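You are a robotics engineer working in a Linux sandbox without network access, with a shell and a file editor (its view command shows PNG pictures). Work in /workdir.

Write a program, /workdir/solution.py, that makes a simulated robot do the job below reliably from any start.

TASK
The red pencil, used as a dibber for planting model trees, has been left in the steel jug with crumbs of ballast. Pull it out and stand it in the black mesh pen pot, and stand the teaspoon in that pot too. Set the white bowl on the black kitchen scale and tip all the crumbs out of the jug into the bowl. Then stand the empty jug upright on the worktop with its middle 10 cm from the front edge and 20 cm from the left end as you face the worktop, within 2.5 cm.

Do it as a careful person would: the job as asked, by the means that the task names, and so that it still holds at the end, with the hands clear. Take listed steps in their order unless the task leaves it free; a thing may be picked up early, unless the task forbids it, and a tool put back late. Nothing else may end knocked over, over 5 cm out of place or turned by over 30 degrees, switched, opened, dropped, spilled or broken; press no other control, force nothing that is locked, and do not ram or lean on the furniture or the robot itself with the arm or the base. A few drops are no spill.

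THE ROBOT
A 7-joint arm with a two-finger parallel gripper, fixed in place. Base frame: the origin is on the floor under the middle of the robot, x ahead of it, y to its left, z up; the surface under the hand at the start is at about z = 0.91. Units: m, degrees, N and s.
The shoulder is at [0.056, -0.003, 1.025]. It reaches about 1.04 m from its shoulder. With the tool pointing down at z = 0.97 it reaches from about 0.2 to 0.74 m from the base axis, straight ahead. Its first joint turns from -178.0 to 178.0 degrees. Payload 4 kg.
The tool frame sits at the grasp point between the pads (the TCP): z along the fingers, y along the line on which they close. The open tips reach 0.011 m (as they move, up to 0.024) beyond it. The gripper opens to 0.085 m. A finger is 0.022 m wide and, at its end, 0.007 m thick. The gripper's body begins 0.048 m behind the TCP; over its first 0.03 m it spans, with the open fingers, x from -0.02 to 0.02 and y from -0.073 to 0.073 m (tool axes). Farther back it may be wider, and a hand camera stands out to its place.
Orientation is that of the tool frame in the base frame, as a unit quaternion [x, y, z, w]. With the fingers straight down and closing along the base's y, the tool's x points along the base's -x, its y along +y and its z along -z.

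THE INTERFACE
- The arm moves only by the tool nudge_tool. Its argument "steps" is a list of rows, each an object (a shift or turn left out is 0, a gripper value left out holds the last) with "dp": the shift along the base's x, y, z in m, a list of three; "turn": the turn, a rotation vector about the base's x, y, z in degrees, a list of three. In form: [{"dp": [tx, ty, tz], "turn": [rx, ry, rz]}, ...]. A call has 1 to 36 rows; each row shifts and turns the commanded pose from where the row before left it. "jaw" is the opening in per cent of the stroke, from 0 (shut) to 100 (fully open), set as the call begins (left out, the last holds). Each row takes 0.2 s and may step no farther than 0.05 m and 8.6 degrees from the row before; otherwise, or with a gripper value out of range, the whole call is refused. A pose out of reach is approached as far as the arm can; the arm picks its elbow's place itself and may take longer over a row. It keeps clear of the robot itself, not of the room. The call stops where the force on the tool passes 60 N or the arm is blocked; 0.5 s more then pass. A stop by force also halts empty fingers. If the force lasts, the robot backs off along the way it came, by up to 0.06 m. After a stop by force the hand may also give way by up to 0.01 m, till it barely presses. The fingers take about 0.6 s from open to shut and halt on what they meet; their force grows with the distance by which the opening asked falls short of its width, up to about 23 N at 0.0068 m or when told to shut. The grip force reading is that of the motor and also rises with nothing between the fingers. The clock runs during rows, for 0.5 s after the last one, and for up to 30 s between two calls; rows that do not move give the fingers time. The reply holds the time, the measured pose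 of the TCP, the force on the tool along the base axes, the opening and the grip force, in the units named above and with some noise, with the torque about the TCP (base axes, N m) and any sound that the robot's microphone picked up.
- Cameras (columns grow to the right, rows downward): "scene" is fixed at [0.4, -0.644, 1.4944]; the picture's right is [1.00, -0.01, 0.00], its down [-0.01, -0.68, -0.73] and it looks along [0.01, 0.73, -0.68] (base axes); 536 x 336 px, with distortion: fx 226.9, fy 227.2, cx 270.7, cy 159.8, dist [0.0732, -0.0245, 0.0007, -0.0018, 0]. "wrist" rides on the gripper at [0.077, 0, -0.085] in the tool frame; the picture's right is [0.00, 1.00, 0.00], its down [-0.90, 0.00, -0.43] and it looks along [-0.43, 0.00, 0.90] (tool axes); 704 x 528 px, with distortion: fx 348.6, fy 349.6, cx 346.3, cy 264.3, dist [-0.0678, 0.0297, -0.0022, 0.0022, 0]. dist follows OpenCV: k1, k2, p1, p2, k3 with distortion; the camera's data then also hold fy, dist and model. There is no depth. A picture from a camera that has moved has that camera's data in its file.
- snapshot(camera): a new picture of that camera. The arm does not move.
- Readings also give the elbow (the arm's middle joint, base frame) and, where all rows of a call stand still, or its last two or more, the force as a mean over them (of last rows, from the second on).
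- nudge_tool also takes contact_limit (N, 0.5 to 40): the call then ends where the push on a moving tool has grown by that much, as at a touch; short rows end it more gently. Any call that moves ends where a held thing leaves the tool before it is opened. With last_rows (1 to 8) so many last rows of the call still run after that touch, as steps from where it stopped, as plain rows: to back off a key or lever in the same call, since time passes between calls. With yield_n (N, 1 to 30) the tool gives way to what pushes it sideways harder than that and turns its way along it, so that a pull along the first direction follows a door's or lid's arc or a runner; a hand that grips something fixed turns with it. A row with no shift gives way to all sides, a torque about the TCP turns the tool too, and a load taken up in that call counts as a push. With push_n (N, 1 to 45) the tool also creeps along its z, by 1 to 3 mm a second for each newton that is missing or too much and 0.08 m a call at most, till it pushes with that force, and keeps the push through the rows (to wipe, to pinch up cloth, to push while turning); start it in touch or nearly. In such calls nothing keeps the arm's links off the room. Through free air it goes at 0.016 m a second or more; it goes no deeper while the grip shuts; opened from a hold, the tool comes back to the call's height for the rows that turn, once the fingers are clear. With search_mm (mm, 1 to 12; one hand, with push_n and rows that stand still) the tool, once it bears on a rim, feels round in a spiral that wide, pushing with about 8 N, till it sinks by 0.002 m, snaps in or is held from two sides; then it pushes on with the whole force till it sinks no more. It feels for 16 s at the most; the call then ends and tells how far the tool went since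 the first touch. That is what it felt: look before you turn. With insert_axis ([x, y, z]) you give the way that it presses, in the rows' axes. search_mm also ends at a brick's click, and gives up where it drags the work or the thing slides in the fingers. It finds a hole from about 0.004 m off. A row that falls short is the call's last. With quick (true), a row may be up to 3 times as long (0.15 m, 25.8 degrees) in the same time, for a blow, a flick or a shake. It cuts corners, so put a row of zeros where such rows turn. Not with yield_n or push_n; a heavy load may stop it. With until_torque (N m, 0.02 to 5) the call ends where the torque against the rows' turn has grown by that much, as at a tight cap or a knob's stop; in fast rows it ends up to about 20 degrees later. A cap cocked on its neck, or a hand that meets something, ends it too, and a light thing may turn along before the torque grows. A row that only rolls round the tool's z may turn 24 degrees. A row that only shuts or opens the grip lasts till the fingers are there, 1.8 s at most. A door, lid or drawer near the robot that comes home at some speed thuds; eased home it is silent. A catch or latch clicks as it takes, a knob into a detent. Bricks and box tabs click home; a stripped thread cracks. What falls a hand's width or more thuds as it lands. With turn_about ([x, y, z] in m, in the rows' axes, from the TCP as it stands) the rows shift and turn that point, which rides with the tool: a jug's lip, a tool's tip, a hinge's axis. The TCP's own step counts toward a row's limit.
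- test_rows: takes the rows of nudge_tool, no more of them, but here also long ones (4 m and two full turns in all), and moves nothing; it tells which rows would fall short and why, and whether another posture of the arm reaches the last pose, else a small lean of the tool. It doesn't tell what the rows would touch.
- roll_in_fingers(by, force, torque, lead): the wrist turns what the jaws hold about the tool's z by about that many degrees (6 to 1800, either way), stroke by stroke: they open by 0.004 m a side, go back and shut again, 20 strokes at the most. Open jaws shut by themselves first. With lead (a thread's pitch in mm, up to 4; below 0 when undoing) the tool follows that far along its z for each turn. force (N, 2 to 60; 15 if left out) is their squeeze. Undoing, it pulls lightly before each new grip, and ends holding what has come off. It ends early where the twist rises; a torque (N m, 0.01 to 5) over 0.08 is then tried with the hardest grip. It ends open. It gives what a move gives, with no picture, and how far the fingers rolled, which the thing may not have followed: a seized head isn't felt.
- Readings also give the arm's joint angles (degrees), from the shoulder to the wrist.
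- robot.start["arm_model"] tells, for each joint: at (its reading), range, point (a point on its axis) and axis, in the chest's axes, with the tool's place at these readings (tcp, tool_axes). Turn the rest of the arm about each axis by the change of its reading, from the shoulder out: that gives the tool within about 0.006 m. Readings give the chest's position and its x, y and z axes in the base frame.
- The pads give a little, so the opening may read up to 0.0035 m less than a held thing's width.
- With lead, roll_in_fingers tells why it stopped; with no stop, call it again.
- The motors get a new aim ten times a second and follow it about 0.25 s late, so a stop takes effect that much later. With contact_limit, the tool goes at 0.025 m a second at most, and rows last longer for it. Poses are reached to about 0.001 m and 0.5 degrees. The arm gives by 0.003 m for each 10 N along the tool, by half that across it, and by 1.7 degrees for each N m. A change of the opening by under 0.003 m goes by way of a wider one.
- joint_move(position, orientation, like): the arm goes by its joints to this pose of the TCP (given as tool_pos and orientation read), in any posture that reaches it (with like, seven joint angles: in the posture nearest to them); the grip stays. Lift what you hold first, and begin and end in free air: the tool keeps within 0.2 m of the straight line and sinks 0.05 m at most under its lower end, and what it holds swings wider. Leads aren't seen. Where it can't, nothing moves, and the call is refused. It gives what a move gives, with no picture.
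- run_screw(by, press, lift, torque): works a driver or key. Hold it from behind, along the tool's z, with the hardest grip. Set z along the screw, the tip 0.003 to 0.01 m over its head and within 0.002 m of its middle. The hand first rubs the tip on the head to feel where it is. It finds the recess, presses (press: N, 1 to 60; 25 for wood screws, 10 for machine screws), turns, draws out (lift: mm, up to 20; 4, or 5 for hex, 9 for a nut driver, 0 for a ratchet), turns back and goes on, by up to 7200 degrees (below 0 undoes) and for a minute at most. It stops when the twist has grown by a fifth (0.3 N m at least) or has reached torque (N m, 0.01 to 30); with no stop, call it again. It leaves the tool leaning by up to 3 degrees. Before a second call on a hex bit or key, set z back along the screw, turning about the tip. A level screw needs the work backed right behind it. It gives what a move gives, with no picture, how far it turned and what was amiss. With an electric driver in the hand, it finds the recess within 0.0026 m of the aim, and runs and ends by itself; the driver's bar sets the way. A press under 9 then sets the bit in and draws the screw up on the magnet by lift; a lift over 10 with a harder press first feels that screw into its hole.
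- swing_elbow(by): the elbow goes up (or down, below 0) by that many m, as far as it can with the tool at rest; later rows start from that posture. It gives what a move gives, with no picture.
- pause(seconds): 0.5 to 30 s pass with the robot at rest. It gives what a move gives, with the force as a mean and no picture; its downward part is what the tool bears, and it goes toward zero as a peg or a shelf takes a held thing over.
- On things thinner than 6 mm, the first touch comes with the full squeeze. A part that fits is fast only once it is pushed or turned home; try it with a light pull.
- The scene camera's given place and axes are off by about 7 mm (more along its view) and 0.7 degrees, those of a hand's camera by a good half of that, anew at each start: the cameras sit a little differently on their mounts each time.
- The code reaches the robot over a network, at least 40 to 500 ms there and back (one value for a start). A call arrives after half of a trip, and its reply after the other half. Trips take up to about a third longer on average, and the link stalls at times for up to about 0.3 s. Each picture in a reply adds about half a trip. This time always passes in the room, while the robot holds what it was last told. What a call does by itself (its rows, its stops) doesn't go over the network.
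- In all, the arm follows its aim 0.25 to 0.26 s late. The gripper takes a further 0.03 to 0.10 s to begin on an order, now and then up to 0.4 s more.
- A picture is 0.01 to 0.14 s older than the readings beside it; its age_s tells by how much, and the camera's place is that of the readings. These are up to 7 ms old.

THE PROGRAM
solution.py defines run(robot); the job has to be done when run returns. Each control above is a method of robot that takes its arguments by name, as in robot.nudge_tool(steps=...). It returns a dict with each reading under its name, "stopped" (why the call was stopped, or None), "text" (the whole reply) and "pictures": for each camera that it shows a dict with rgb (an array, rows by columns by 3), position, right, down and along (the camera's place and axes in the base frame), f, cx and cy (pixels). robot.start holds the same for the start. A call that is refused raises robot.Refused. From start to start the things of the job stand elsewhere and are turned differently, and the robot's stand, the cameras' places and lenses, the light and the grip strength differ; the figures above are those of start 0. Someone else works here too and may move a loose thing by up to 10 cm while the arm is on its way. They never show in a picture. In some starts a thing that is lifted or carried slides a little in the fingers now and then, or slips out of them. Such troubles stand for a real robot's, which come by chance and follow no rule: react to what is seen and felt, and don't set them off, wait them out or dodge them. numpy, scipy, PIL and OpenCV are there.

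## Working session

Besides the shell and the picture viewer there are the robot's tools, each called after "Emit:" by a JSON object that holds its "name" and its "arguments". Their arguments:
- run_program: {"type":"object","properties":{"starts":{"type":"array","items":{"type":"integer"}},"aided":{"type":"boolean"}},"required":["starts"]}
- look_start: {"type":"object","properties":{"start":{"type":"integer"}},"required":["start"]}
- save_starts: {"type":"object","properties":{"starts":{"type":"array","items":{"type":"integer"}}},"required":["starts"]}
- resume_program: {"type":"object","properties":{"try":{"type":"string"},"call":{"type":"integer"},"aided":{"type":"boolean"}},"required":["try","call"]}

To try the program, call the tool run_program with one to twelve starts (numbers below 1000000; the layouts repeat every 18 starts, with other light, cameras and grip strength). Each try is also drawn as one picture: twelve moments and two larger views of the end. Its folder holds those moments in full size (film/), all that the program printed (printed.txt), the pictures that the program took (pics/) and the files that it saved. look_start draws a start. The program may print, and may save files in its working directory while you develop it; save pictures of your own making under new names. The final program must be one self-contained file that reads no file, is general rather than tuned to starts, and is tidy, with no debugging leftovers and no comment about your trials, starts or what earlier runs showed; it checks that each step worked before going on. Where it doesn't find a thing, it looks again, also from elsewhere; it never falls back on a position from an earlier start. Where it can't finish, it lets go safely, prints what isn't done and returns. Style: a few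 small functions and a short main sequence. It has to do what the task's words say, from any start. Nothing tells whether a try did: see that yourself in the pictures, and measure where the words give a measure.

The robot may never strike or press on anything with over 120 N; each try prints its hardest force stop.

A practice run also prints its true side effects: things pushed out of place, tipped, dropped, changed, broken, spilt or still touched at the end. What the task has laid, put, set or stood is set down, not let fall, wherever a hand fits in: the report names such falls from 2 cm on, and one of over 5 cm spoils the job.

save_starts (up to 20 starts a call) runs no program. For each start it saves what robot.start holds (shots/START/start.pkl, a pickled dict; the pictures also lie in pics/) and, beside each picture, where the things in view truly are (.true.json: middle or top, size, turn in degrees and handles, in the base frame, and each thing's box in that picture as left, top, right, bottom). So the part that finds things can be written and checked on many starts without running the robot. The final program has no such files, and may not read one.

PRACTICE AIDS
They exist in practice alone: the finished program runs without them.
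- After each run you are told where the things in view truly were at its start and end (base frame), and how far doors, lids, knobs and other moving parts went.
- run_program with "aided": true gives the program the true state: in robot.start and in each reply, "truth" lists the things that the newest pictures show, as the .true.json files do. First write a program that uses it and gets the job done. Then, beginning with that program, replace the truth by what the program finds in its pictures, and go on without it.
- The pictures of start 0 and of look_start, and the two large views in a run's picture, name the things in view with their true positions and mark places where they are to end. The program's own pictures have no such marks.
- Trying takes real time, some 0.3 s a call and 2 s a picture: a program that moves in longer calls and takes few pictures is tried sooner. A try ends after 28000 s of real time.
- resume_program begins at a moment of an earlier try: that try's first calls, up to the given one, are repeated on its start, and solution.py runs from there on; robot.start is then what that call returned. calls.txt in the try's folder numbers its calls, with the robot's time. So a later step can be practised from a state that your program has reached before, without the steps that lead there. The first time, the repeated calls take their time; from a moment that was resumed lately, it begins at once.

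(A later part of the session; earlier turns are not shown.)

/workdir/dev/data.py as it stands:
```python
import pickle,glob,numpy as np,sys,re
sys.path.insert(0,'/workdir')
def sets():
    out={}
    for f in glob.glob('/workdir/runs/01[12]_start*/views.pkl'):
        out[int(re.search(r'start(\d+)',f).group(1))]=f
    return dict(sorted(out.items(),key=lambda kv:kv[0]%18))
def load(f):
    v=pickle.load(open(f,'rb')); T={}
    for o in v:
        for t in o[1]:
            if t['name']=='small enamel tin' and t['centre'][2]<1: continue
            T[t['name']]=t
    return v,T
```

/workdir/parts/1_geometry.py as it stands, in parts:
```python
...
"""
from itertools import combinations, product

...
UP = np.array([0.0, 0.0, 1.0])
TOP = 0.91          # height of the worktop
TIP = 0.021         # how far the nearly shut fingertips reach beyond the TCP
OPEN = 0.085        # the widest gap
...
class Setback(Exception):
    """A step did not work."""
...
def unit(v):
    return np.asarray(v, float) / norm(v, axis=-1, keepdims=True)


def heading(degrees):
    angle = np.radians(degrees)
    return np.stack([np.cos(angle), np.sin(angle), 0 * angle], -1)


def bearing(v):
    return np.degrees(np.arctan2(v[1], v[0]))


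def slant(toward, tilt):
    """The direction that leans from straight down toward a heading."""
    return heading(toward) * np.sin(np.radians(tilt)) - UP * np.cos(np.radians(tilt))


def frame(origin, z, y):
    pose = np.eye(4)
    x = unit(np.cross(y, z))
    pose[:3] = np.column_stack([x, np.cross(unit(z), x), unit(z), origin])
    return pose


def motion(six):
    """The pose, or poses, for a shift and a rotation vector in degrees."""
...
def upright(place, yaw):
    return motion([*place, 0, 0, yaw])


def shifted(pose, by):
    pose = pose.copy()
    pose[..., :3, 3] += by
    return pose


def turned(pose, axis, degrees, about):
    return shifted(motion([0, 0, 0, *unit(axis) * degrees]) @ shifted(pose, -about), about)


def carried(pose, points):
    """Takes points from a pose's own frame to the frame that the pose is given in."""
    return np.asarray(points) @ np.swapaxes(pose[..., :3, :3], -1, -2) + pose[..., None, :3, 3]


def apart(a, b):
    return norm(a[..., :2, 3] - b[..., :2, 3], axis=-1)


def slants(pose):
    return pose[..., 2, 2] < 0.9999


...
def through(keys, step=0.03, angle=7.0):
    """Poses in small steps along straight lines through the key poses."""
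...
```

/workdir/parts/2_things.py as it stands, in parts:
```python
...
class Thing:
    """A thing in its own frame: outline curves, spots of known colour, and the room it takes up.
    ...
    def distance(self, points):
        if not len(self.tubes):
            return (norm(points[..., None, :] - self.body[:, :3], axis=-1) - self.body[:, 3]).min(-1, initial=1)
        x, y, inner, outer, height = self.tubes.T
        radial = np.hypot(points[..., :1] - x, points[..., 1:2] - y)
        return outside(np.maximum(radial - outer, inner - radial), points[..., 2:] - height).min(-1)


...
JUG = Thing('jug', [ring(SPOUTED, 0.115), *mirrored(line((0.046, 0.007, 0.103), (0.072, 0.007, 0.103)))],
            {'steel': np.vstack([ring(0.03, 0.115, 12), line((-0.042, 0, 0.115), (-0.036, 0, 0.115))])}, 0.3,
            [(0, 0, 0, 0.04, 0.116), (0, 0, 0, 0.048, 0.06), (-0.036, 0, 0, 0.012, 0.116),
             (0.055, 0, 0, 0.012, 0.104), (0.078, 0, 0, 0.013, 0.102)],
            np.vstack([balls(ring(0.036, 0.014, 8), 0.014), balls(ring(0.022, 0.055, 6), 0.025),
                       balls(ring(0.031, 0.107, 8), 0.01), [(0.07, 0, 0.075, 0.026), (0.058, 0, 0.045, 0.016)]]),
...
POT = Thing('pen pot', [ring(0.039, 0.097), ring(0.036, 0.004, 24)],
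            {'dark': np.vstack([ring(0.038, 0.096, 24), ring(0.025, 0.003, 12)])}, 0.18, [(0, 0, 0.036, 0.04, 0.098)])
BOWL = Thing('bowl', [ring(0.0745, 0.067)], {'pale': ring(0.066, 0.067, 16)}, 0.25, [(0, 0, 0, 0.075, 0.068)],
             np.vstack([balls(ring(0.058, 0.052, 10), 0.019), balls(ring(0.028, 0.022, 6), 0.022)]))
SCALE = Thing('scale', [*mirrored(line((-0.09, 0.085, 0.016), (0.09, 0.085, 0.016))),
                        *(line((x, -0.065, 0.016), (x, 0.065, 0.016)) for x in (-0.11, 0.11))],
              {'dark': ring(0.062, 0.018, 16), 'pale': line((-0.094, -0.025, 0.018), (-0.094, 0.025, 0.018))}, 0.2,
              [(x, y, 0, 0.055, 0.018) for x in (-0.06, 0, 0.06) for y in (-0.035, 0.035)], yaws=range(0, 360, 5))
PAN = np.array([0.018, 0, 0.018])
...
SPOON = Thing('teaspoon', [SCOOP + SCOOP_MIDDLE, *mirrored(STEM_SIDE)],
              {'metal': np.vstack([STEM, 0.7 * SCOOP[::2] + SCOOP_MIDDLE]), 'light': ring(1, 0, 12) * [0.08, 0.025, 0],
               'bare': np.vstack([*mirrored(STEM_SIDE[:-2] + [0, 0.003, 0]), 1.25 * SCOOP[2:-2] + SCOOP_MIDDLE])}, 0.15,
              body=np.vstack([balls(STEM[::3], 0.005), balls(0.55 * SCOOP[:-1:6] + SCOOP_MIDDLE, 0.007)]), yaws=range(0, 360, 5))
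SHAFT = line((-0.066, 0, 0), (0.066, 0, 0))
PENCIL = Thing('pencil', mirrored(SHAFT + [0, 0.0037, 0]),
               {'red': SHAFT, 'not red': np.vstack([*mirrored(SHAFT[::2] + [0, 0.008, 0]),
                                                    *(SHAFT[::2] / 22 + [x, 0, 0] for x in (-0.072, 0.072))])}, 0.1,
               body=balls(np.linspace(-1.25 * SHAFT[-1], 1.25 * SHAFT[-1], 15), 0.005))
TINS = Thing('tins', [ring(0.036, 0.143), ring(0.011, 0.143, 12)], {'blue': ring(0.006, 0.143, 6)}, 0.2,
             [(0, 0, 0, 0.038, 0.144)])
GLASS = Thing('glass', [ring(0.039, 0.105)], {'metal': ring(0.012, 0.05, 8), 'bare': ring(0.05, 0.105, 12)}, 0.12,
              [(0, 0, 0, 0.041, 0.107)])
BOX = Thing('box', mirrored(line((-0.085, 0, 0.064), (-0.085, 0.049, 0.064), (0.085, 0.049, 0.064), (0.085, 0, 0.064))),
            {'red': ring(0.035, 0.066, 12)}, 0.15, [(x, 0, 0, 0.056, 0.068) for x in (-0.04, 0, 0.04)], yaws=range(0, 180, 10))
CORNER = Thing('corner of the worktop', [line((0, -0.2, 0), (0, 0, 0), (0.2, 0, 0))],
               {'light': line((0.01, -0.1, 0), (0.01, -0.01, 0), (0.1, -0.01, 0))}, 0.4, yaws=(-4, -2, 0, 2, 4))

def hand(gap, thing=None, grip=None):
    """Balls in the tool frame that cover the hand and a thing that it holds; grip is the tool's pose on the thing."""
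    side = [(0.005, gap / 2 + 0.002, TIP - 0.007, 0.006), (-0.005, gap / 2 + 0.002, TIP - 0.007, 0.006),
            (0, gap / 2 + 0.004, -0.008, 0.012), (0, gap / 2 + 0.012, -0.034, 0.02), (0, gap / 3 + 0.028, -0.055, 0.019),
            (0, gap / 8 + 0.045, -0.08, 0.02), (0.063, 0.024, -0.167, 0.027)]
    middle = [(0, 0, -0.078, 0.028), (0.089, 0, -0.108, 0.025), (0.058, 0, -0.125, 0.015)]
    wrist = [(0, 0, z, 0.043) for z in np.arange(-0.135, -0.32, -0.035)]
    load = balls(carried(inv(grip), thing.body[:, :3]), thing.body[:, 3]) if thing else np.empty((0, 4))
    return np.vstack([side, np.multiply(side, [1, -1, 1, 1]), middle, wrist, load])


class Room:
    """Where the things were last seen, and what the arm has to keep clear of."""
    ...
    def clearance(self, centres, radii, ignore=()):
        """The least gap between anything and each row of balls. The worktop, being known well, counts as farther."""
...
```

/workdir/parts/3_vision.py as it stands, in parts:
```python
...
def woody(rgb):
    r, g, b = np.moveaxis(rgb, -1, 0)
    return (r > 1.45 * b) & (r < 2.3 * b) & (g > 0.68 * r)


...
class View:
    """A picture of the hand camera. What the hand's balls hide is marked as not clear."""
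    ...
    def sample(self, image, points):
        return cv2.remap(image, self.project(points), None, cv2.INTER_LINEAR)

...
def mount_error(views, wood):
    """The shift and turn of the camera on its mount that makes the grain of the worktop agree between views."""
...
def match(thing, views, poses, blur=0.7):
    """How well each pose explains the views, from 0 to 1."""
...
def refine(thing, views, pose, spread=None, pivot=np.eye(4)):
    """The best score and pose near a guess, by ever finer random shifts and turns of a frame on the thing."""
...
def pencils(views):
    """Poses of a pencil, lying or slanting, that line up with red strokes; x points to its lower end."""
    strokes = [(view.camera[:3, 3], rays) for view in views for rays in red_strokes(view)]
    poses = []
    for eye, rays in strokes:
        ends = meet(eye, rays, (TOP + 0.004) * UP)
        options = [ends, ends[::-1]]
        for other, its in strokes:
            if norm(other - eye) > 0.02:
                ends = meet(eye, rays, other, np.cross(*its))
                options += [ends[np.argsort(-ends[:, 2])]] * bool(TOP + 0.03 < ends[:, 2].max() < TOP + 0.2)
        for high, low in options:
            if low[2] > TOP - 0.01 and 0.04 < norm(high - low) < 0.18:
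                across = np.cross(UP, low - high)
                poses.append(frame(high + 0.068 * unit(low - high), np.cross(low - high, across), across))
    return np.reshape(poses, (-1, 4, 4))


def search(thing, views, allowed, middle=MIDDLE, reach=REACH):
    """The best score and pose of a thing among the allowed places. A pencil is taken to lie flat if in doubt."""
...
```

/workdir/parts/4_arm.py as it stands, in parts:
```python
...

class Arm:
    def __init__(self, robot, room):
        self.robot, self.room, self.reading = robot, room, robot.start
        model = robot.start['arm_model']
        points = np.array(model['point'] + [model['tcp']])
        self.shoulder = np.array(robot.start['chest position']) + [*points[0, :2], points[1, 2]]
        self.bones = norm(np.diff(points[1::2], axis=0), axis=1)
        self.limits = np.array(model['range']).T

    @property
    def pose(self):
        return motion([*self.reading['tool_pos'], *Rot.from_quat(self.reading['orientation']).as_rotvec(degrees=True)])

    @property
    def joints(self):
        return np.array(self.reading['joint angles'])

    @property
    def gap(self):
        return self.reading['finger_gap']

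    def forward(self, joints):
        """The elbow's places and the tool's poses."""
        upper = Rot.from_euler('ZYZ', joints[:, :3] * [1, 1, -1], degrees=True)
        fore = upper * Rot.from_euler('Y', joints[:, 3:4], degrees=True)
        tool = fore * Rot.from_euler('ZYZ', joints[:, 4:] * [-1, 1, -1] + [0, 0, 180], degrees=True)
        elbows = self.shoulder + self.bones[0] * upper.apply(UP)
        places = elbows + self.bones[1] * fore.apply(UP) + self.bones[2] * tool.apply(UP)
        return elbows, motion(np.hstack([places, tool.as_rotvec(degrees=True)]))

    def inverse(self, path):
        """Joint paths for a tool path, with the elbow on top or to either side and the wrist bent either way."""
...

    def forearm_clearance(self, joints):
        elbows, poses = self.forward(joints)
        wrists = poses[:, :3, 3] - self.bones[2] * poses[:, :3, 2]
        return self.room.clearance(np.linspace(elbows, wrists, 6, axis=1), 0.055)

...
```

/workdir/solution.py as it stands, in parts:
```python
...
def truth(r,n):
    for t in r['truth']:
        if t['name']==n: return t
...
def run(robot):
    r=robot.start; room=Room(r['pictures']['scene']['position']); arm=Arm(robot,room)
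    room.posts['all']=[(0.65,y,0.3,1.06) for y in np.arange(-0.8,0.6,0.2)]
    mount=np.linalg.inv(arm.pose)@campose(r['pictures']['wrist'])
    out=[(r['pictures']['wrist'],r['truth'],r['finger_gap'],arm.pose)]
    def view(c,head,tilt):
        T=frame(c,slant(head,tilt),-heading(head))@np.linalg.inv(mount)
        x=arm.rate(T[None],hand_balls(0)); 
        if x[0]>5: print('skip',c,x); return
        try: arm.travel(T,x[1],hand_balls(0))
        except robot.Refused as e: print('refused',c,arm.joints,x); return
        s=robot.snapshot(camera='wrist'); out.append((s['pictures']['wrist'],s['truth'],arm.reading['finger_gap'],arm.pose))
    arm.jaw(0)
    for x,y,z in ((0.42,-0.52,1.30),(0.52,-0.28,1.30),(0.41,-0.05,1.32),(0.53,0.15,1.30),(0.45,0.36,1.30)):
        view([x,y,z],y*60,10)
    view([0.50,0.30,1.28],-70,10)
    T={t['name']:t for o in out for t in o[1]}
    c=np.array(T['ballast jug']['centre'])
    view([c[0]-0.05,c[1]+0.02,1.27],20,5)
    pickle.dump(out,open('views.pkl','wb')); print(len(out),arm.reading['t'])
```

```bash
cd /workdir && sed -i 's/bool(TOP + 0.03 < ends/bool(TOP + 0.018 < ends/' parts/3_vision.py && python - <<'E'
p='/workdir/parts/4_arm.py'; s=open(p).read()
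s=s.replace('''class Arm:
    def __init__(self, robot, room):
        self.robot, self.room, self.reading = robot, room, robot.start
''','''Way = namedtuple('Way', 'cost keys grip posture')


class Arm:
    """Plans and makes moves. The load is a held thing and the tool's pose on it."""

    def __init__(self, robot, room):
        self.robot, self.room, self.reading, self.load = robot, room, robot.start, ()
        self.rng = np.random.default_rng(0)
''')
s=s.replace('''    def forward(self, joints):''','''    @property
    def shape(self):
        return hand(self.gap, *self.load)

    def forward(self, joints):''')
s=s[:s.index("    def forearm_clearance")]
s+='''    def forearm_clearance(self, elbows, poses):
        wrists = poses[:, :3, 3] - self.bones[2] * poses[:, :3, 2]
        return np.minimum(self.room.clearance(np.linspace(elbows, wrists, 6, axis=1), 0.055), 2 * elbows[:, 0] + 0.1)

    def rate(self, keys, shape, ignore):
        """The cost of a straight path through key poses, and the posture to begin it in."""
        path, best = through(keys), (np.inf, None)
        free = self.room.clearance(carried(path, shape[:, :3]), shape[:, 3], ignore).min()
        for joints in self.inverse(path) if free > 0 else ():
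            spare = max(np.minimum(joints - self.limits[0], self.limits[1] - joints).min() - 4, 1e-3)
            cost = 3 / spare + 0.006 / free + abs(joints[0] - self.joints).max() / 400 + abs(joints[0, 2]) / 300
            if len(path) > 1:
                cost += 6 / (abs(joints[:, 5]).min() + 2) + abs(np.diff(joints, axis=0)).max() / 40
            if cost < min(best[0], 20):
                cost += 0.006 / max(self.forearm_clearance(*self.forward(joints)).min(), 1e-6)
                best = (cost, joints[0]) if cost < best[0] else best
        return best

    def ranked(self, options, shape=None, ignore=()):
        """The workable ways among options of (cost, key poses, grip), the best first."""
        shape = self.shape if shape is None else shape
        rated = [(cost, keys, grip, *self.rate(keys, shape, ignore)) for cost, keys, grip in options]
        ways = [Way(cost + strain, keys, grip, posture) for cost, keys, grip, strain, posture in rated if strain < 20]
        return sorted(ways, key=lambda way: way.cost)

    def route(self, goal):
        """Postures on a path to a goal posture that keeps clear of everything and keeps a vessel low and level."""
        start, shape, vessel = self.joints, self.shape, bool(self.load) and self.load[0] in (JUG, BOWL)
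        via = middle = (start + goal) / 2
        parts = np.linspace(0, 1, 40)[:, None]
        for size in (1, 0.6, 0.3):
            vias = via + self.rng.normal(size=(100, 7)) * np.linspace(0, size, 100)[:, None] * [15, 20, 10, 25, 40, 40, 40]
            vias = np.clip(vias, *(self.limits + [[8], [-8]]))[:, None]
            paths = start + (goal - start) * parts + (vias - middle) * (1 - abs(2 * parts - 1))
            elbows, poses = self.forward(paths.reshape(-1, 7))
            gaps = np.minimum(self.room.clearance(carried(poses, shape[:, :3]), shape[:, 3]),
                              self.forearm_clearance(elbows, poses) + 0.02).reshape(100, -1)
            ends = np.minimum(gaps[:, :1] + 0.15 * parts.T, gaps[:, -1:] + 0.15 * (1 - parts.T))
            costs = 200 * (np.minimum(ends, 0.03 if vessel else 0.08) - gaps).max(1) + 200 * np.maximum(0.015 - gaps, 0).max(1)
            costs += norm(np.diff(paths, axis=1), axis=2).sum(1) / 200
            if vessel:
                held = (poses @ inv(self.load[1])).reshape(100, -1, 4, 4)
                costs += 15 * held[..., 2, 3].max(1) + 10 * (1 - held[..., 2, 2].min(1))
            via, gap = vias[costs.argmin(), 0], gaps[costs.argmin()]
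        if gap.min() < min(gap[0], gap[-1], 0.004) - 0.002:
            return []
        legs = [(start, via), (via, goal)] if abs(via - middle).max() > 1 else [(start, goal)]
        return np.vstack([np.linspace(a, b, int(abs(b - a).max() / 70) + 2)[1:] for a, b in legs])

    def start_on(self, ways):
        """Goes to the first pose of the best way that the arm can get to, and returns that way."""
        for way in ways[:6]:
            stops = self.route(way.posture)
            if len(stops):
                with suppress(self.robot.Refused):
                    for posture, pose in zip(stops, [*self.forward(stops)[1][:-1], way.keys[0]]):
                        self.note(self.robot.joint_move(position=pose[:3, 3].tolist(), like=posture.tolist(),
                                                        orientation=Rot.from_matrix(pose[:3, :3]).as_quat().tolist()))
                    return way
        raise Setback('the arm finds no way there')

    def note(self, reading, touch=False):
        """Takes in the reply to a move and tells whether it ended at a touch."""
        self.reading, stop = reading, reading['stopped']
        if self.load and self.gap < 0.0015:
            thing, grip = self.load
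            self.room.poses[thing], self.load = upright([*(self.pose @ inv(grip))[:2, 3], TOP], 0), ()
            raise Setback(f'the {thing.name} slipped out of the fingers')
        if stop and not touch:
            raise Setback(stop)
        return bool(stop)

    def follow(self, *keys, step=0.03, angle=7.0, **options):
        """Moves along straight lines through key poses and tells whether a touch ended the move."""
        path = through([self.pose, *keys], step, angle)
        turns = Rot.from_matrix(path[1:, :3, :3] @ np.swapaxes(path[:-1, :3, :3], 1, 2)).as_rotvec(degrees=True)
        rows = [{'dp': dp.tolist(), 'turn': turn.tolist()} for dp, turn in zip(np.diff(path[:, :3, 3], axis=0), turns)]
        for first in range(0, len(rows), 36):
            if self.note(self.robot.nudge_tool(steps=rows[first:first + 36], **options), 'contact_limit' in options):
                return True
        return False

    def touch_down(self, goal, beyond, force=2.5):
        """Lowers the tool gently to a touch near a pose, or a little beyond it. Returns how far above it that was."""
        if not self.follow(shifted(goal, 0.006 * UP), step=0.005, contact_limit=4):
            self.follow(shifted(goal, -beyond * UP), step=0.001, contact_limit=force)
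        return (self.pose - goal)[2, 3]

    def jaw(self, gap):
        self.load = ()
        self.note(self.robot.nudge_tool(steps=[{}] * 2, jaw=100 * gap / OPEN), touch=True)


'''
open(p,'w').write(s)
p='/workdir/parts/1_geometry.py'; s=open(p).read()
s=s.replace("from itertools import","from collections import namedtuple\nfrom contextlib import suppress\nfrom itertools import")
open(p,'w').write(s)
E
cat > parts/6_plans.py <<'E'
# ---------------------------------------------------------------- ways to take, put and pour

def pinches(thing, pose):
    """Grips on a pencil or spoon, the camera on the side of the end that is to go down."""
    if thing is PENCIL:
        stations = [(end, -end * x, 10 * (0.055 - x)) for end in (1, -1) for x in (0.055, 0.042, 0.028)
                    if end * pose[2, 0] < 0.15]
    else:
        stations = [(1, -0.042, 0), (-1, 0.01, 1)]
    twists = [(0, 0), (20, 0), (-20, 0), (35, 0), (-35, 0)] if slants(pose) else [(0, 0), (0, 8), (0, -8)]
    sunk = 0.009 if slants(pose) else pose[2, 3] - TOP - 0.0007
    for (end, x, cost), angle, (roll, skew) in product(stations, range(45, 100, 10), twists):
        grip = frame([x, 0, 0], slant(90 - 90 * end, 90 - angle), [0, -end, 0])
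        grip = shifted(grip, (0.011 * abs(grip[2, 0]) - sunk) * UP - TIP * grip[:3, 2])
        stance = motion([x, 0, 0, roll, 0, skew]) @ shifted(grip, [-x, 0, 0])
        yield cost + abs(angle - 55) / 50 + abs(roll) / 100 + abs(skew) / 12, grip, stance


def rim_grips(thing, pose):
    for side, roll in product(range(0, 360, 20), (1, -1)):
        grip = frame(0.067 * heading(side) + 0.054 * UP, slant(side + 180, 22), roll * slant(side, 68))
        yield 0, grip, grip


def neck_grips(thing, pose):
    for toward, tilt in product((-145, -130, -50, -35, 0, 35, 45, 55, 130, 145, 180), (42, 50, 58)):
        grip = frame(0.102 * UP, slant(toward, tilt), -heading(toward + 90))
        yield abs(tilt - 54) / 20, grip, grip


def takes(pose, grips):
    """Paths down to a grip and up again with the thing, which is first drawn out if it slants."""
    for (cost, grip, stance), rise in product(grips, (0.08, 0.03)):
        tool = pose @ stance
        near = shifted(tool, 0.045 * unit(UP - tool[:3, 2]))
        drawn = shifted(tool, 0.035 * pose[2, 0] * pose[:3, 0] + 0.01 * UP)
        yield cost + 8 * (0.08 - rise), [shifted(near, rise * UP), near, tool, drawn, shifted(drawn, rise * UP)], grip


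def into_pot(room, thing, grip):
    """Paths that lower the end beside the camera into the pot, the thing leaning a little away from the hand."""
    end = np.sign(grip[0, 0])
    foot = thing.body[np.argmax(end * thing.body[:, 0]), :3]
    pot = room.poses[POT][:3, 3]
    spots = [(0, 0, 14), (-0.015, 0, 22)]
    if thing is SPOON:
        spots += [(0.016, 0, 5), (0, 0.015, 10), (0, -0.015, 10)]
    for toward, (ahead, aside, lean), short in product(range(0, 360, 20), spots, (0, 0.012)):
        place = pot + ahead * heading(toward) + aside * heading(toward + 90) + (0.008 + short) * UP
        pose = frame(place, -slant(toward, 90 - lean), -end * heading(toward + 90))
        tool = shifted(pose, -pose[:3, :3] @ foot) @ grip
        crowding = heading(toward) @ unit(room.poses[JUG][:3, 3] - pot)
        yield 0.4 * crowding + 20 * np.hypot(ahead, aside) + 80 * short, [shifted(tool, (0.125 - short) * UP), tool], grip


def onto(place, grip, middle=np.zeros(3)):
    """Paths that stand a thing with its middle on a place."""
    for yaw in range(0, 360, 20):
        tool = upright(place, yaw) @ upright(-middle, 0) @ grip
        yield 0, [shifted(tool, 0.04 * UP), tool], grip


def pours(room, grip):
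    """Paths that tip the jug over its rim, which comes down toward the bowl as the jug's foot swings clear."""
    bowl = room.poses[BOWL][:3, 3] + 0.068 * UP
    for toward, turn in product(range(0, 360, 20), range(-90, 91, 30)):
        side = bearing(grip[:3, 2]) + turn
        lip = 0.039 * heading(side) + 0.115 * UP
        keys = []
        for tilt in (20, 45, 70, 95, 120, 150):
            spot = bowl - 0.015 * heading(toward) + (0.022 + max(0, 0.125 * np.cos(np.radians(tilt - 8)))) * UP
            pose = upright(spot, toward - side) @ upright(-lip, 0)
            keys.append(turned(pose, heading(toward + 90), tilt, spot) @ grip)
        yield 0, keys, grip


E
cat > dev/plan.py <<'E'
import sys,pickle,time; sys.path.insert(0,'/workdir')
for f in ('1_geometry','2_things','4_arm','6_plans'): exec(open(f'/workdir/parts/{f}.py').read())
from data import sets,load
np.set_printoptions(precision=0,suppress=True,linewidth=200)
class Fake: pass
def world(s):
    r=Fake(); r.start=pickle.load(open(f'/workdir/shots/{s}/start.pkl','rb'))
    T=load([f for k,f in sets().items() if k%18==s][0])[1]
    room=Room(np.array([-1,0,2.])); P=room.poses
    at=lambda n:np.array([*T[n]['centre'][:2],TOP])
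    sc=at('kitchen scale'); P[SCALE]=upright(sc,0); P[CORNER]=upright(sc+[-0.219,0.55,0],0); P[BOX]=upright(sc+[0.27,-0.1,0],90); P[GLASS]=upright(sc+[0.087,-0.5,0],0)
    P[TINS]=upright(sc+[0.022,0.398,0],0); P[POT]=upright(at('pen pot'),0); P[BOWL]=upright(at('mixing bowl'),0)
    P[JUG]=upright(at('ballast jug')-0.021*heading(-40),-40); P[SPOON]=upright(at('teaspoon'),T['teaspoon']['yaw'])
    t=T['pencil']; sl=np.degrees(np.arcsin((t['foot_top_z'][1]-t['foot_top_z'][0]-0.006)/0.172)); P[PENCIL]=upright(t['centre'],t['yaw'])@motion([0,0,0,0,sl*(sl>3),0])@motion([0.005,0,0,0,0,0])
    arm=Arm(r,room); arm.reading=dict(arm.reading,**{'joint angles':[0,15,0,80,0,70,0]})
    return arm,room
def best_take(arm,thing,grips,gap,later,n=8):
    pose=arm.room.poses[thing]
    ways=arm.ranked(takes(pose,grips(thing,pose)),hand(gap),[thing]); out=[]; seen=[]
    for w in ways:
        if any(np.allclose(w.grip,g) for g in seen): continue
        seen.append(w.grip)
        nxt=[arm.ranked(f(w[2]),hand(g,thing,w[2]),[thing]+ig) for f,g,ig in later]
        if all(nxt): out.append((w[0]+sum(x[0][0] for x in nxt),w,[x[0] for x in nxt],[len(x) for x in nxt]))
        if len(out)>=n: break
    return len(ways),min(out,key=lambda o:o[0]) if out else None
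def desc(arm,thing,gap,res):
    n,b=res
    if b is None: return f'{thing.name[:3]} n{n} NONE'
    c,w,nx,cnt=b; g=w[2]; path=through(w[1]); sh=hand(gap); fr=arm.room.clearance(carried(path,sh[:,:3]),sh[:,3],[thing]).min()
    tl=lambda k:f"{bearing(k[:3,2]):.0f}/{np.degrees(np.arccos(-k[2,2])):.0f}"
    ex=lambda x:(f" turn{(bearing((inv(x.keys[0]@inv(g))[:3,:3]@-UP))-bearing(g[:3,2])+180)%360-180:.0f}" if len(x.keys)>2 else '')
    return f"{thing.name[:3]} n{n} c{w[0]:.1f} f{fr*1e3:.0f} x{carried(g,[TIP*UP])[0,0]*1e3:.0f} g{tl(g)} t{tl(w[1][1])} r{(w[1][0]-w[1][1])[2,3]*100:.0f} > "+' '.join(f"n{k} c{x[0]:.1f} {tl(x[1][-1])}{ex(x)}" for x,k in zip(nx,cnt))
def one(s):
    arm,room=world(s); P=room.poses; o=[]; t=time.time()
    for th in (PENCIL,SPOON):
        res=best_take(arm,th,pinches,0.022,[(lambda g:into_pot(room,th,g),0.022,[])],3); o.append(desc(arm,th,0.022,res))
        if res[1]:
            w=res[1][2][0]; Q=w[1][-1]@inv(w[2]); e=np.sign(w[2][0,0]); P[th]=turned(Q,Q[:3,1]*-e,7,carried(Q,[[e*0.08,0,0]])[0])
        else: del P[th]
    pan=carried(P[SCALE],[PAN])[0]
    res=best_take(arm,BOWL,rim_grips,0.035,[(lambda g:onto(pan,g),0.035,[SCALE])],3); o.append(desc(arm,BOWL,0.035,res)); P[BOWL]=upright(pan,0)
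    goal=carried(P[CORNER],[[0.1,-0.2,0.002]])[0]
    res=best_take(arm,JUG,neck_grips,0.085,[(lambda g:pours(room,g),0.08,[]),(lambda g:onto(goal,g,np.array([0.01,0,0])),0.085,[])],4); o.append(desc(arm,JUG,0.085,res))
    return f'{s:2d} '+' | '.join(o[:2])+'\n     '+o[3]+(' BOWL NONE' if 'NONE' in o[2] else '')+f'  {time.time()-t:.0f}s'
if __name__=='__main__':
    from multiprocessing import Pool
    with Pool(2) as p: print('\n'.join(p.map(one,[int(a) for a in sys.argv[1:]] or range(18))))
E
cd dev && OMP_NUM_THREADS=1 python plan.py
```

```text
 0 pen n74 c0.8 f24 x55 g180/35 t49/35 r8 > n34 c1.3 -60/41 | tea n48 c0.9 f24 x-42 g0/35 t-18/35 r8 > n7 c3.0 -100/33
     jug n27 c1.1 f71 x-11 g130/58 t90/58 r8 > n5 c1.5 75/95 turn-30 n10 c0.8 -30/58  6s
 1 pen n66 c0.8 f24 x55 g180/35 t49/35 r8 > n44 c1.4 100/41 | tea n64 c1.2 f24 x-42 g0/45 t-85/45 r8 > n25 c2.9 -60/40
     jug n28 c1.1 f71 x-11 g130/58 t90/58 r8 > n2 c1.5 75/95 turn-30 n5 c0.8 -30/58  9s
 2 pen n45 c1.2 f14 x42 g180/25 t49/25 r8 > n38 c1.4 80/51 | tea n52 c0.8 f24 x-42 g0/35 t-103/35 r8 > n15 c3.1 0/50
     jug n29 c1.0 f59 x-11 g130/58 t90/58 r8 > n3 c1.6 75/95 turn-30 n9 c0.8 -30/58  8s
 3 pen n21 c2.2 f7 x28 g180/15 t49/15 r8 > n32 c1.2 100/61 | tea n28 c1.8 f24 x10 g180/35 t24/35 r8 > n19 c2.0 120/33
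     jug n40 c1.0 f45 x-11 g130/58 t90/58 r8 > n4 c1.6 75/95 turn-30 n8 c0.8 -30/58  8s
 4 pen n74 c0.8 f24 x55 g180/35 t49/35 r8 > n42 c1.3 100/41 | tea n45 c2.0 f24 x10 g180/25 t-43/25 r8 > n22 c2.5 100/43
     jug n29 c1.0 f62 x-11 g130/58 t90/58 r8 > n4 c1.5 75/95 turn-30 n8 c0.8 -30/58  8s
 5 pen n67 c0.9 f22 x55 g180/35 t49/35 r8 > n32 c1.4 100/41 | tea n3 c2.8 f24 x10 g180/45 t-112/45 r8 > n30 c2.0 120/23
     jug n29 c1.1 f62 x-11 g130/58 t90/58 r8 > n3 c1.5 75/95 turn-30 n9 c0.8 -30/58  9s
 6 pen n48 c1.9 f20 x-28 g0/25 t-21/33 r8 > n28 c1.3 100/51 | tea n61 c1.8 f24 x-42 g0/25 t-154/25 r3 > n5 c3.7 120/43
     jug n35 c0.9 f60 x-11 g130/58 t90/58 r8 > n4 c1.6 75/95 turn-30 n9 c0.8 -30/58  10s
 7 pen n72 c0.8 f23 x55 g180/35 t49/35 r8 > n40 c1.3 100/41 | tea n48 c1.0 f24 x-42 g0/25 t-32/25 r8 > n6 c3.5 60/43
     jug n29 c1.0 f56 x-11 g130/58 t90/58 r8 > n4 c1.5 75/95 turn-30 n8 c0.8 -30/58  8s
 8 pen n6 c2.8 f4 x28 g180/15 t49/15 r8 > n42 c1.4 100/61 | tea n45 c1.0 f24 x-42 g0/35 t-22/35 r8 > n15 c3.4 20/50
     jug n15 c1.7 f8 x-15 g145/58 t105/58 r8 > n2 c1.5 75/95 turn-30 n6 c0.8 -35/58  5s
 9 pen n37 c2.0 f22 x-28 g0/15 t-6/19 r8 > n32 c1.4 -60/61 | tea n0 NONE
     jug n36 c1.0 f44 x-11 g130/58 t90/58 r8 > n4 c1.6 75/95 turn-30 n11 c0.8 -30/58  7s
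10 pen n0 NONE | tea n71 c1.1 f13 x-42 g0/35 t-100/35 r8 > n92 c1.9 -60/45
     jug n30 c0.9 f71 x-11 g130/58 t90/58 r8 > n4 c1.5 75/95 turn-30 n10 c0.8 -30/58  6s
11 pen n50 c0.9 f18 x55 g180/35 t49/35 r8 > n42 c1.4 -60/41 | tea n15 c1.9 f24 x10 g180/35 t-70/35 r8 > n28 c2.2 -80/33
     jug n29 c1.0 f71 x-11 g130/58 t90/58 r8 > n3 c1.5 75/95 turn-30 n11 c0.8 -30/58  8s
12 pen n4 c4.6 f2 x-55 g0/15 t2/19 r3 > n28 c1.2 -60/61 | tea n18 c2.0 f21 x10 g180/25 t-77/25 r8 > n17 c2.3 -80/43
     jug n30 c0.9 f68 x-11 g130/58 t90/58 r8 > n5 c1.6 75/95 turn-30 n11 c0.8 -30/58  5s
13 pen n46 c1.4 f8 x55 g180/35 t49/35 r8 > n42 c1.5 80/41 | tea n46 c1.0 f24 x-42 g0/45 t-120/45 r8 > n24 c3.0 -80/40
     jug n29 c1.0 f55 x-11 g130/58 t90/58 r8 > n4 c1.5 75/95 turn-30 n8 c0.8 -30/58  9s
14 pen n55 c1.0 f19 x55 g180/25 t49/25 r8 > n36 c1.5 80/51 | tea n36 c1.8 f24 x10 g180/35 t-117/35 r8 > n34 c2.3 100/33
     jug n27 c1.2 f71 x-11 g130/58 t90/58 r8 > n3 c1.5 75/95 turn-30 n8 c0.8 -30/58  9s
15 pen n21 c2.2 f7 x28 g180/15 t49/15 r8 > n28 c1.0 -100/61 | tea n44 c1.3 f24 x-42 g0/25 t86/25 r8 > n4 c3.3 -80/43
     jug n40 c1.0 f45 x-11 g130/58 t90/58 r8 > n5 c1.6 75/95 turn-30 n12 c0.9 -30/58  8s
16 pen n67 c0.9 f23 x55 g180/35 t49/35 r8 > n42 c1.3 100/41 | tea n56 c1.0 f24 x-42 g0/45 t-113/45 r8 > n22 c3.0 -60/40
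     jug n33 c1.0 f64 x-11 g130/58 t90/58 r8 > n4 c1.6 75/95 turn-30 n7 c0.8 -30/58  10s
17 pen n64 c2.0 f17 x-28 g0/25 t-18/18 r8 > n28 c1.3 -60/51 | tea n42 c1.9 f24 x10 g180/35 t-125/35 r8 > n19 c2.0 -80/33
     jug n39 c0.9 f66 x-11 g130/58 t90/58 r8 > n3 c1.6 75/95 turn-30 n12 c0.9 -30/58  11s
```

```bash
cd /workdir && python - <<'E'
p='/workdir/parts/6_plans.py'; s=open(p).read()
old=s[s.index("def pinches"):s.index("def rim_grips")]
new='''def pinches(thing, pose):
    """Grips on a pencil or spoon, the camera on the side of the end that is to go down.

    Each comes with its cost and the stance of the hand before it shuts, which may be rolled or skewed.
    """
    flat, rolled = [(0, 0), (0, 8), (0, -8)], [(15, 0), (-15, 0)]
    if thing is SPOON:
        stations = [(1, -0.042, 0, flat), (-1, 0.01, 1, flat + rolled)]
    else:
        twists = [(0, 0), *rolled, (30, 0), (-30, 0)] if slants(pose) else flat
        stations = [(end, -end * x, 12 * abs(x - 0.055), twists) for end in (1, -1) for x in (0.068, 0.055, 0.042, 0.028)]
    for end, x, cost, twists in stations:
        for angle, (roll, skew) in product(range(45, 100, 10), twists):
            sunk = 0.009 if slants(pose) else pose[2, 3] - TOP - 0.0007 - 0.0003 * abs(roll)
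            grip = frame([x, 0, 0], slant(90 - 90 * end, 90 - angle), [0, -end, 0])
            grip = shifted(grip, (0.011 * abs(grip[2, 0]) - sunk) * UP - TIP * grip[:3, 2])
            axis = np.array([x, 0, 0.012 * (thing is SPOON)])
            stance = motion([*axis, roll, 0, skew]) @ shifted(grip, -axis)
            yield cost + abs(angle - 55) / 50 + abs(roll) / (100 if slants(pose) else 15) + abs(skew) / 12, grip, stance


'''
s=s.replace(old,new)
s=s.replace("drawn = shifted(tool, 0.035 * pose[2, 0] * pose[:3, 0] + 0.01 * UP)","drawn = shifted(tool, 0.035 * pose[2, 0] * pose[:3, 0] + (0.01 + 0.08 * abs(pose[2, 0])) * UP)")
s=s.replace("shifted(drawn, rise * UP)], grip","shifted(drawn, 0.03 * UP)], grip")
open(p,'w').write(s)
E
cd dev && OMP_NUM_THREADS=1 python plan.py 9 10 12 6 17 8 5 3 | grep -v "^  *jug"
```

```text
 9 pen n46 c2.1 f18 x-28 g0/25 t-31/29 r8 > n32 c1.3 -60/51 | tea n3 NONE
10 pen n20 c2.3 f5 x-68 g0/35 t43/29 r8 > n42 c1.5 -40/41 | tea n92 c1.1 f13 x-42 g0/35 t-100/35 r8 > n13 c3.2 -80/33
12 pen n116 c1.9 f8 x28 g180/35 t74/54 r8 > n34 c1.1 -80/41 | tea n30 c2.0 f21 x10 g180/25 t-77/25 r8 > n16 c2.3 -80/43
 6 pen n51 c1.9 f25 x-28 g0/25 t-21/28 r8 > n28 c1.3 100/51 | tea n73 c1.8 f24 x-42 g0/25 t-154/25 r3 > n5 c3.7 120/43
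17 pen n63 c1.9 f18 x-42 g0/15 t18/18 r8 > n28 c1.3 -60/61 | tea n57 c1.9 f24 x10 g180/35 t-125/35 r8 > n19 c2.0 -80/33
 8 pen n6 c2.9 f4 x28 g180/15 t49/15 r8 > n42 c1.4 100/61 | tea n51 c0.9 f24 x-42 g0/35 t-22/35 r8 > n15 c3.4 20/50
 5 pen n97 c0.8 f22 x55 g180/35 t49/35 r8 > n32 c1.4 100/41 | tea n10 c2.8 f24 x10 g180/45 t-112/45 r8 > n30 c2.0 120/23
 3 pen n25 c2.2 f5 x42 g180/15 t49/15 r8 > n32 c1.2 100/61 | tea n41 c1.8 f24 x10 g180/35 t24/35 r8 > n19 c2.0 120/33
```

```bash
cd /workdir && sed -i 's/flat, rolled = \[(0, 0), (0, 8), (0, -8)\]/flat, rolled = [(0, skew) for skew in (0, 8, -8, 16, -16)]/' parts/6_plans.py && cat > parts/5_eye.py <<'E'
# ---------------------------------------------------------------- looking

def camera_pose(picture):
    return frame(picture['position'], picture['along'], picture['down'])


class Eye:
    """Takes pictures with the hand camera and keeps the room's poses up to date."""

    def __init__(self, arm):
        self.arm, self.room, self.views = arm, arm.room, []
        picture = arm.robot.start['pictures']['wrist']
        self.mount = self.nominal = inv(arm.pose) @ camera_pose(picture)
        rgb = np.float32(picture['rgb'][::3, ::3])
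        self.wood = np.median(rgb[woody(rgb) & (rgb[..., 0] > 70)], 0)
        self.first = View(picture, arm.pose, self.mount, self.wood, arm.shape)

    def snap(self, shape=None):
        self.arm.note(self.arm.robot.pause(seconds=0.5))
        picture = self.arm.robot.snapshot(camera='wrist')['pictures']['wrist']
        tool = camera_pose(picture) @ inv(self.nominal)
        tool[:3, 3] = self.arm.pose[:3, 3]
        return View(picture, tool, self.mount, self.wood, self.arm.shape if shape is None else shape)

    def look(self, point, distance, earlier=(), facing=None):
        """Takes a picture of a point from above, from another place than the earlier views."""
        options = []
        for toward, tilt, roll in product(bearing(point) + np.array([0, -60, 60]), (0, 15, 30, 45), range(0, 360, 45)):
            sight = slant(toward, tilt)
            camera = frame(point - distance * sight, sight, -heading(roll)) @ motion([0, 0, 0, -10, 0, 0])
            nearest = min([norm(view.camera[:3, 3] - camera[:3, 3]) for view in earlier] + [0.12])
            askew = 0 if facing is None else abs(heading(roll) @ heading(facing + 90))
            options.append((tilt / 30 - 15 * nearest + askew, [camera @ inv(self.mount)], None))
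        self.arm.start_on(self.arm.ranked(options))
        return self.snap()

    def sweep(self, across):
        """Pictures along the whole worktop, with the hand kept above whatever may stand on it."""
        self.room.poses[UNKNOWN], views = np.eye(4), []
        for y in np.linspace(0.42, -0.55, 5):
            with suppress(Setback):
                views.append(self.look(np.array([across, y, TOP]), 0.42, facing=90))
        del self.room.poses[UNKNOWN]
        return views

    def survey(self):
        """Calibrates the camera and finds all things, sweeping a second time if any is missing."""
        self.arm.jaw(0)
        views = [self.first, *self.sweep(0.52)]
        error = mount_error(views, self.wood)
        self.mount = self.mount @ error
        for view in views:
            view.camera = view.camera @ error
        if not all([self.find(thing, views) for thing in THINGS]):
            views += self.sweep(0.62)
            for thing in THINGS:
                self.find(thing, views)

    def possible(self, thing, poses):
        """Which poses are on the worktop and not taken by something else."""
        places, others = poses[:, :3, 3], [other for other in self.room.poses if other is not thing and len(other.tubes)]
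        if thing is CORNER:
            return np.all([(places[:, 0] < at[0]) & (places[:, 1] > at[1]) for at in
                           (self.room.poses[other][:3, 3] for other in others)] + [places[:, 1] > 0], 0)
        free = [other.distance(carried(inv(self.room.poses[other]), places * [1, 1, 0] + (TOP + 0.03) * UP)) > 0.005
                for other in others if thing is not PENCIL]
        corner = self.room.poses.get(CORNER, upright([0, 1, 0], 0))[:3, 3]
        return np.all([*free, places[:, 0] > corner[0], places[:, 1] < corner[1]], 0)

    def find(self, thing, views, *area):
        score, pose = search(thing, views, lambda poses: self.possible(thing, poses), *area)
        if score > thing.sure:
            self.room.poses[thing] = pose
        return score > thing.sure

    def locate(self, thing):
        """Looks for a thing where it was last seen, from several sides if need be, and then all over the worktop."""
        for again in (False, True):
            if again or thing not in self.room.poses:
                self.find(thing, self.sweep(0.62 if again else 0.52))
            self.views = []
            while thing in self.room.poses and len(self.views) < 3:
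                place = self.room.poses[thing][:3, 3]
                self.views.append(self.look(place + np.median(thing.points[:, 2]) * UP, 0.27, self.views))
                if len(self.views) > (thing is PENCIL) and self.find(thing, self.views, place, (0.2, 0.2)):
                    return self.room.poses[thing]
        raise Setback(f'the {thing.name} was not found')

    def track(self, thing):
        """Checks from where the hand is that a thing is still in its place, and returns its pose as now seen."""
        view, pose = self.snap(), self.room.poses[thing]
        visible = view.sample(view.clear, carried(pose, thing.points)[None]).mean()
        if visible > 0.3:
            pose = refine(thing, [view] + self.views * bool(slants(pose)), pose)[1]
            if match(thing, [view], pose[None])[0] < 0.6 * thing.sure * visible:
                raise Setback(f'the {thing.name} is no longer where it was')
            self.room.poses[thing] = pose
        return pose

    def check_load(self):
        """Measures how the held thing has turned and slid between the pads."""
        thing, grip = self.arm.load
        views, pose = [self.snap(hand(self.arm.gap))], self.arm.pose @ inv(grip)
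        pads = grip @ upright(0.7 * TIP * UP * (thing in (PENCIL, SPOON)), 0)
        swung = pose @ pads @ motion(np.outer(np.arange(-35, 36), [0, 0, 0, 0, 1, 0])) @ inv(pads)
        guess = swung[match(thing, views, swung, 3).argmax()]
        score, seen = refine(thing, views, guess, [0.003, 0.0007, 0.003, 0, 3, 0], pads)
        if score > 1.2 * match(thing, views, pose[None])[0] + 0.03:
            self.arm.load = thing, inv(seen) @ self.arm.pose


E
python - <<'E'
p='/workdir/parts/2_things.py'; s=open(p).read()
s=s.replace('''

def hand(gap,''','''THINGS = BOWL, SCALE, TINS, JUG, POT, BOX, CORNER, GLASS, SPOON, PENCIL
UNKNOWN = Thing('whatever may stand on the worktop', [SHAFT], {}, 1, [(1.3, 0, 0, 1, TOP + 0.17)])


def hand(gap,''',1)
s=s.replace("(1.3, 0, 0, 1, TOP + 0.17)","(10.3, 0, 0, 10, TOP + 0.17)")
open(p,'w').write(s)
E
cat > parts/7_steps.py <<'E'
# ---------------------------------------------------------------- the steps

def best_takes(arm, thing, grips, gap, uses):
    """Ways to take a thing, ranked together with the best way for each later use of that grip."""
    pose, ways = arm.room.poses[thing], []
    for way in arm.ranked(takes(pose, grips(thing, pose)), hand(gap), [thing]):
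        if len(ways) < 4 and not any(np.allclose(way.grip, other.grip) for other in ways):
            later = [arm.ranked(use(way.grip), hand(gap, thing, way.grip), [thing]) for use in uses]
            if all(later):
                ways.append(way._replace(cost=way.cost + sum(its[0].cost for its in later)))
    return sorted(ways, key=lambda way: way.cost)


def take(eye, thing, grips, gap, *uses):
    """Finds a thing, follows it on the way down, grips it and lifts it."""
    arm, pose = eye.arm, eye.locate(thing)
    ways = best_takes(arm, thing, grips, gap, uses)
    arm.jaw(gap)
    way = arm.start_on(ways)
    if arm.follow(eye.track(thing) @ inv(pose) @ way.keys[1], step=0.02):
        raise Setback(f'the hand met something above the {thing.name}')
    above, near, down, drawn, lifted = eye.track(thing) @ inv(pose) @ way.keys
    arm.retreat = [near, above]
    if thing in (PENCIL, SPOON) and not slants(pose):
        height = arm.touch_down(down, 0.004)
        arm.follow(shifted(down, (height + 0.001) * UP))
    else:
        height = arm.follow(down, step=0.005, contact_limit=4) and (arm.pose - down)[2, 3]
    if height > 0.004:
        raise Setback(f'the fingers did not get round the {thing.name}')
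    arm.jaw(0)
    if arm.gap < (0.07 if thing is JUG else 0.0015):
        arm.jaw(gap)
        raise Setback(f'the fingers missed the {thing.name}')
    arm.load, arm.origin = (thing, inv(eye.room.poses.pop(thing)) @ arm.pose), arm.pose
    arm.load, arm.retreat = (thing, way.grip), []
    arm.follow(drawn, lifted, step=0.01)
    eye.check_load()


def line_up(eye, target, use):
    """Goes to the start of a way to use the load, and again until neither the load nor the target has shifted."""
    arm = eye.arm
    for _ in range(4):
        grip, pose = arm.load[1], eye.room.poses[target]
        way = arm.start_on(arm.ranked(use(grip)))
        eye.check_load()
        try:
            moved = apart(eye.track(target), pose) > 0.004
        except Setback:
            moved = eye.locate(target) is not None
        if not moved and abs(carried(inv(grip), arm.load[0].points) - carried(inv(arm.load[1]), arm.load[0].points)).max() < 0.005:
            return way
    raise Setback(f'the {arm.load[0].name} could not be lined up with the {target.name}')


def let_go(eye, gap):
    arm, (thing, grip) = eye.arm, eye.arm.load
    eye.room.poses[thing] = arm.pose @ inv(grip)
    arm.jaw(gap)
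    back = shifted(arm.pose, 0.05 * unit(0.3 * UP - arm.pose[:3, 2]))
    arm.follow(back, shifted(back, 0.03 * UP), step=0.015)


def stand_in_pot(eye, thing):
    def use(grip):
        return into_pot(eye.room, thing, grip)

    take(eye, thing, pinches, 0.022, use)
    eye.locate(POT)
    way = line_up(eye, POT, use)
    eye.arm.touch_down(way.keys[-1], 0.008, 1.5)
    eye.track(POT)
    let_go(eye, 0.025)
    eye.views = []
    for _ in range(2):
        eye.views.append(eye.look(eye.room.poses[POT][:3, 3] + 0.1 * UP, 0.27, eye.views))
    if thing is PENCIL:
        eye.find(PENCIL, eye.views)


def set_bowl(eye):
    def use(grip):
        return onto(carried(eye.room.poses[SCALE], [PAN])[0] + 0.003 * UP, grip)

    take(eye, BOWL, rim_grips, 0.035, use)
    eye.locate(SCALE)
    way = line_up(eye, SCALE, use)
    eye.arm.touch_down(way.keys[-1], 0.012)
    let_go(eye, 0.035)
    eye.room.poses[BOWL] = upright([*eye.room.poses[BOWL][:2, 3], TOP + PAN[2]], 0)
    eye.locate(BOWL)


def empty_jug(eye):
    def pour(grip):
        return pours(eye.room, grip)

    def stand(grip):
        return onto(carried(eye.room.poses[CORNER], [[0.1, -0.2, 0.002]])[0], grip, np.array([0.01, 0, 0]))

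    arm = eye.arm
    take(eye, JUG, neck_grips, OPEN, pour, stand)
    way = line_up(eye, BOWL, pour)
    arm.follow(*way.keys[1:4], step=0.02, angle=5)
    arm.follow(*way.keys[4:], step=0.01, angle=1.5)
    eye.snap()
    eye.snap()
    arm.follow(*way.keys[-2::-1], step=0.02, angle=5)
    eye.snap()
    way = line_up(eye, CORNER, stand)
    arm.touch_down(way.keys[-1], 0.012)
    let_go(eye, OPEN)
    eye.room.poses[JUG] = upright([*eye.room.poses[JUG][:2, 3], TOP], bearing(eye.room.poses[JUG][:3, 0]))
    eye.locate(JUG)


def run(robot):
    eye = Eye(Arm(robot, Room(robot.start['pictures']['scene']['position'])))
    eye.survey()
    stand_in_pot(eye, PENCIL)
    stand_in_pot(eye, SPOON)
    set_bowl(eye)
    empty_jug(eye)
E
cat > dev/debug.py <<'E'


# ---- development only
import time, pickle, traceback
NAMES={'jug':'ballast jug','pen pot':'pen pot','bowl':'mixing bowl','scale':'kitchen scale','teaspoon':'teaspoon','tins':'small enamel tin','pencil':'pencil'}
class Dev: truth={}; n=0; log=[]; arm=None; shots=[]
def say(*a): Dev.log.append(' '.join(str(x) for x in a))
def fmt(v,k=1e3): return '['+' '.join(f'{x*k:.0f}' if abs(x*k)>=10 else f'{x*k:.1f}' for x in np.ravel(v))+']'
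def off(thing,pose):
    t=Dev.truth.get(NAMES.get(thing.name))
    if t is None or pose is None: return ''
    mid={'jug':[0.021,0,0.058],'pen pot':[0,0,0.049],'bowl':[0,0,0.034],'scale':[0,0,0.009],'teaspoon':[0,0,0.007],'tins':[0,0,0.108]}.get(thing.name,[0,0,0])
    e=carried(pose,[mid])[0]-t['centre']
    return f"err{fmt(e)} yaw {bearing(pose[:3,0]):.0f}/{t['yaw']:.0f} slope {np.degrees(np.arcsin(abs(pose[2,0]))):.0f} tilt {np.degrees(np.arccos(np.clip(pose[2,2],-1,1))):.0f}/{t.get('tilt')} z{t['foot_top_z']}"
class Spy:
    def __init__(s,r): s.r=r; s.start=r.start; s.Refused=r.Refused
    def __getattr__(s,name):
        def call(**k):
            try: out=getattr(s.r,name)(**k)
            except s.r.Refused as e: Dev.n+=1; say('   REFUSED',name,str(e)[:150]); raise
            Dev.n+=1
            if name=='snapshot':
                Dev.truth={t['name']:t for t in out.get('truth') or [] if not(t['name']=='small enamel tin' and t['centre'][2]<1)}; Dev.pic=out['pictures']['wrist']
            elif out['stopped'] or 'out of reach' in out['text']: say('   stop',Dev.n,name,out['stopped'] or out['text'][:200],'F',fmt(out['ft_force'],1))
            return out
        return call
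def wrap(owner,name,after):
    get=(lambda:owner[name]) if isinstance(owner,dict) else (lambda:getattr(owner,name)); f=get()
    def g(*a,**k):
        t=time.time(); r=f(*a,**k); after(r,time.time()-t,*a,**k); return r
    owner.__setitem__(name,g) if isinstance(owner,dict) else setattr(owner,name,g)
tl=lambda k:f"{bearing(k[:3,2]):.0f}/{np.degrees(np.arccos(-k[2,2])):.0f}"
G=globals()
wrap(G,'search',lambda r,dt,th,v,*a:say(f' search {th.name} n{len(v)} {r[0]:.2f}',fmt(r[1][:3,3]) if r[1] is not None else '',off(th,r[1])))
wrap(G,'mount_error',lambda r,dt,*a:say('mount',fmt(r[:3,3]),fmt(Rot.from_matrix(r[:3,:3]).as_rotvec(degrees=True),1)))
wrap(Arm,'start_on',lambda r,dt,arm,ways:say(f' go #{Dev.n} t{arm.reading["t"]:.0f} n{len(ways)} c{r.cost:.1f}',fmt(arm.pose[:3,3]),tl(arm.pose),fmt(arm.joints,1)))
wrap(Arm,'touch_down',lambda r,dt,arm,*a:say(f' touch #{Dev.n} {r*1e3:.1f}',fmt(arm.reading['ft_force'],1),fmt(arm.joints,1)))
wrap(Arm,'jaw',lambda r,dt,arm,g:say(f' jaw #{Dev.n} {g} -> {arm.gap*1e3:.1f}'))
def _snap(r,dt,eye,*a):
    Dev.view=r; Dev.shots.append(dict(n=Dev.n,pic={k:(cv2.imencode('.png',v)[1] if k=='rgb' else v) for k,v in Dev.pic.items()},tool=r.camera@inv(eye.mount),mount=eye.mount,wood=eye.wood,gap=eye.arm.gap,truth=Dev.truth,load=eye.arm.load and (eye.arm.load[0].name,eye.arm.load[1]),poses={t.name:p for t,p in eye.room.poses.items()},moment=eye.arm.reading['moment'],force=eye.arm.reading.get('mean force')))
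wrap(Eye,'snap',_snap)
wrap(Eye,'track',lambda r,dt,eye,th:say(f' track #{Dev.n} {th.name} {match(th,[Dev.view],r[None])[0]:.2f} vis {Dev.view.sample(Dev.view.clear,carried(r,th.points)[None]).mean():.2f}',off(th,r)))
def _load(r,dt,eye):
    th,g=eye.arm.load; p=eye.arm.pose@inv(g); say(f' load #{Dev.n} {th.name} {match(th,[Dev.view],p[None])[0]:.2f} gap {eye.arm.gap*1e3:.1f} grip {fmt(g[:3,3])} {tl(g)}',off(th,p))
wrap(Eye,'check_load',_load)
_init=Setback.__init__
def _sb(self,*a): say('SETBACK',Dev.n,*a); _init(self,*a)
Setback.__init__=_sb
_run=run
def run(robot):
    t=time.time()
    try: _run(Spy(robot))
    except Exception: print(traceback.format_exc()[-700:])
    open('log.txt','w').write('\n'.join(Dev.log)+'\n'); pickle.dump(Dev.shots,open('shots.pkl','wb'))
    print(f'calls {Dev.n} real {time.time()-t:.0f}s', '; '.join(l for l in Dev.log if 'SETBACK' in l)[:600])
E
cat > build.sh <<'E'
#!/bin/sh
cd /workdir; cat parts/[1-7]_*.py > solution.py
[ "$1" = dev ] && cat dev/debug.py >> solution.py
python -m py_compile solution.py && wc -l solution.py
E
chmod +x build.sh; ./build.sh dev
```

```text
929 solution.py
```

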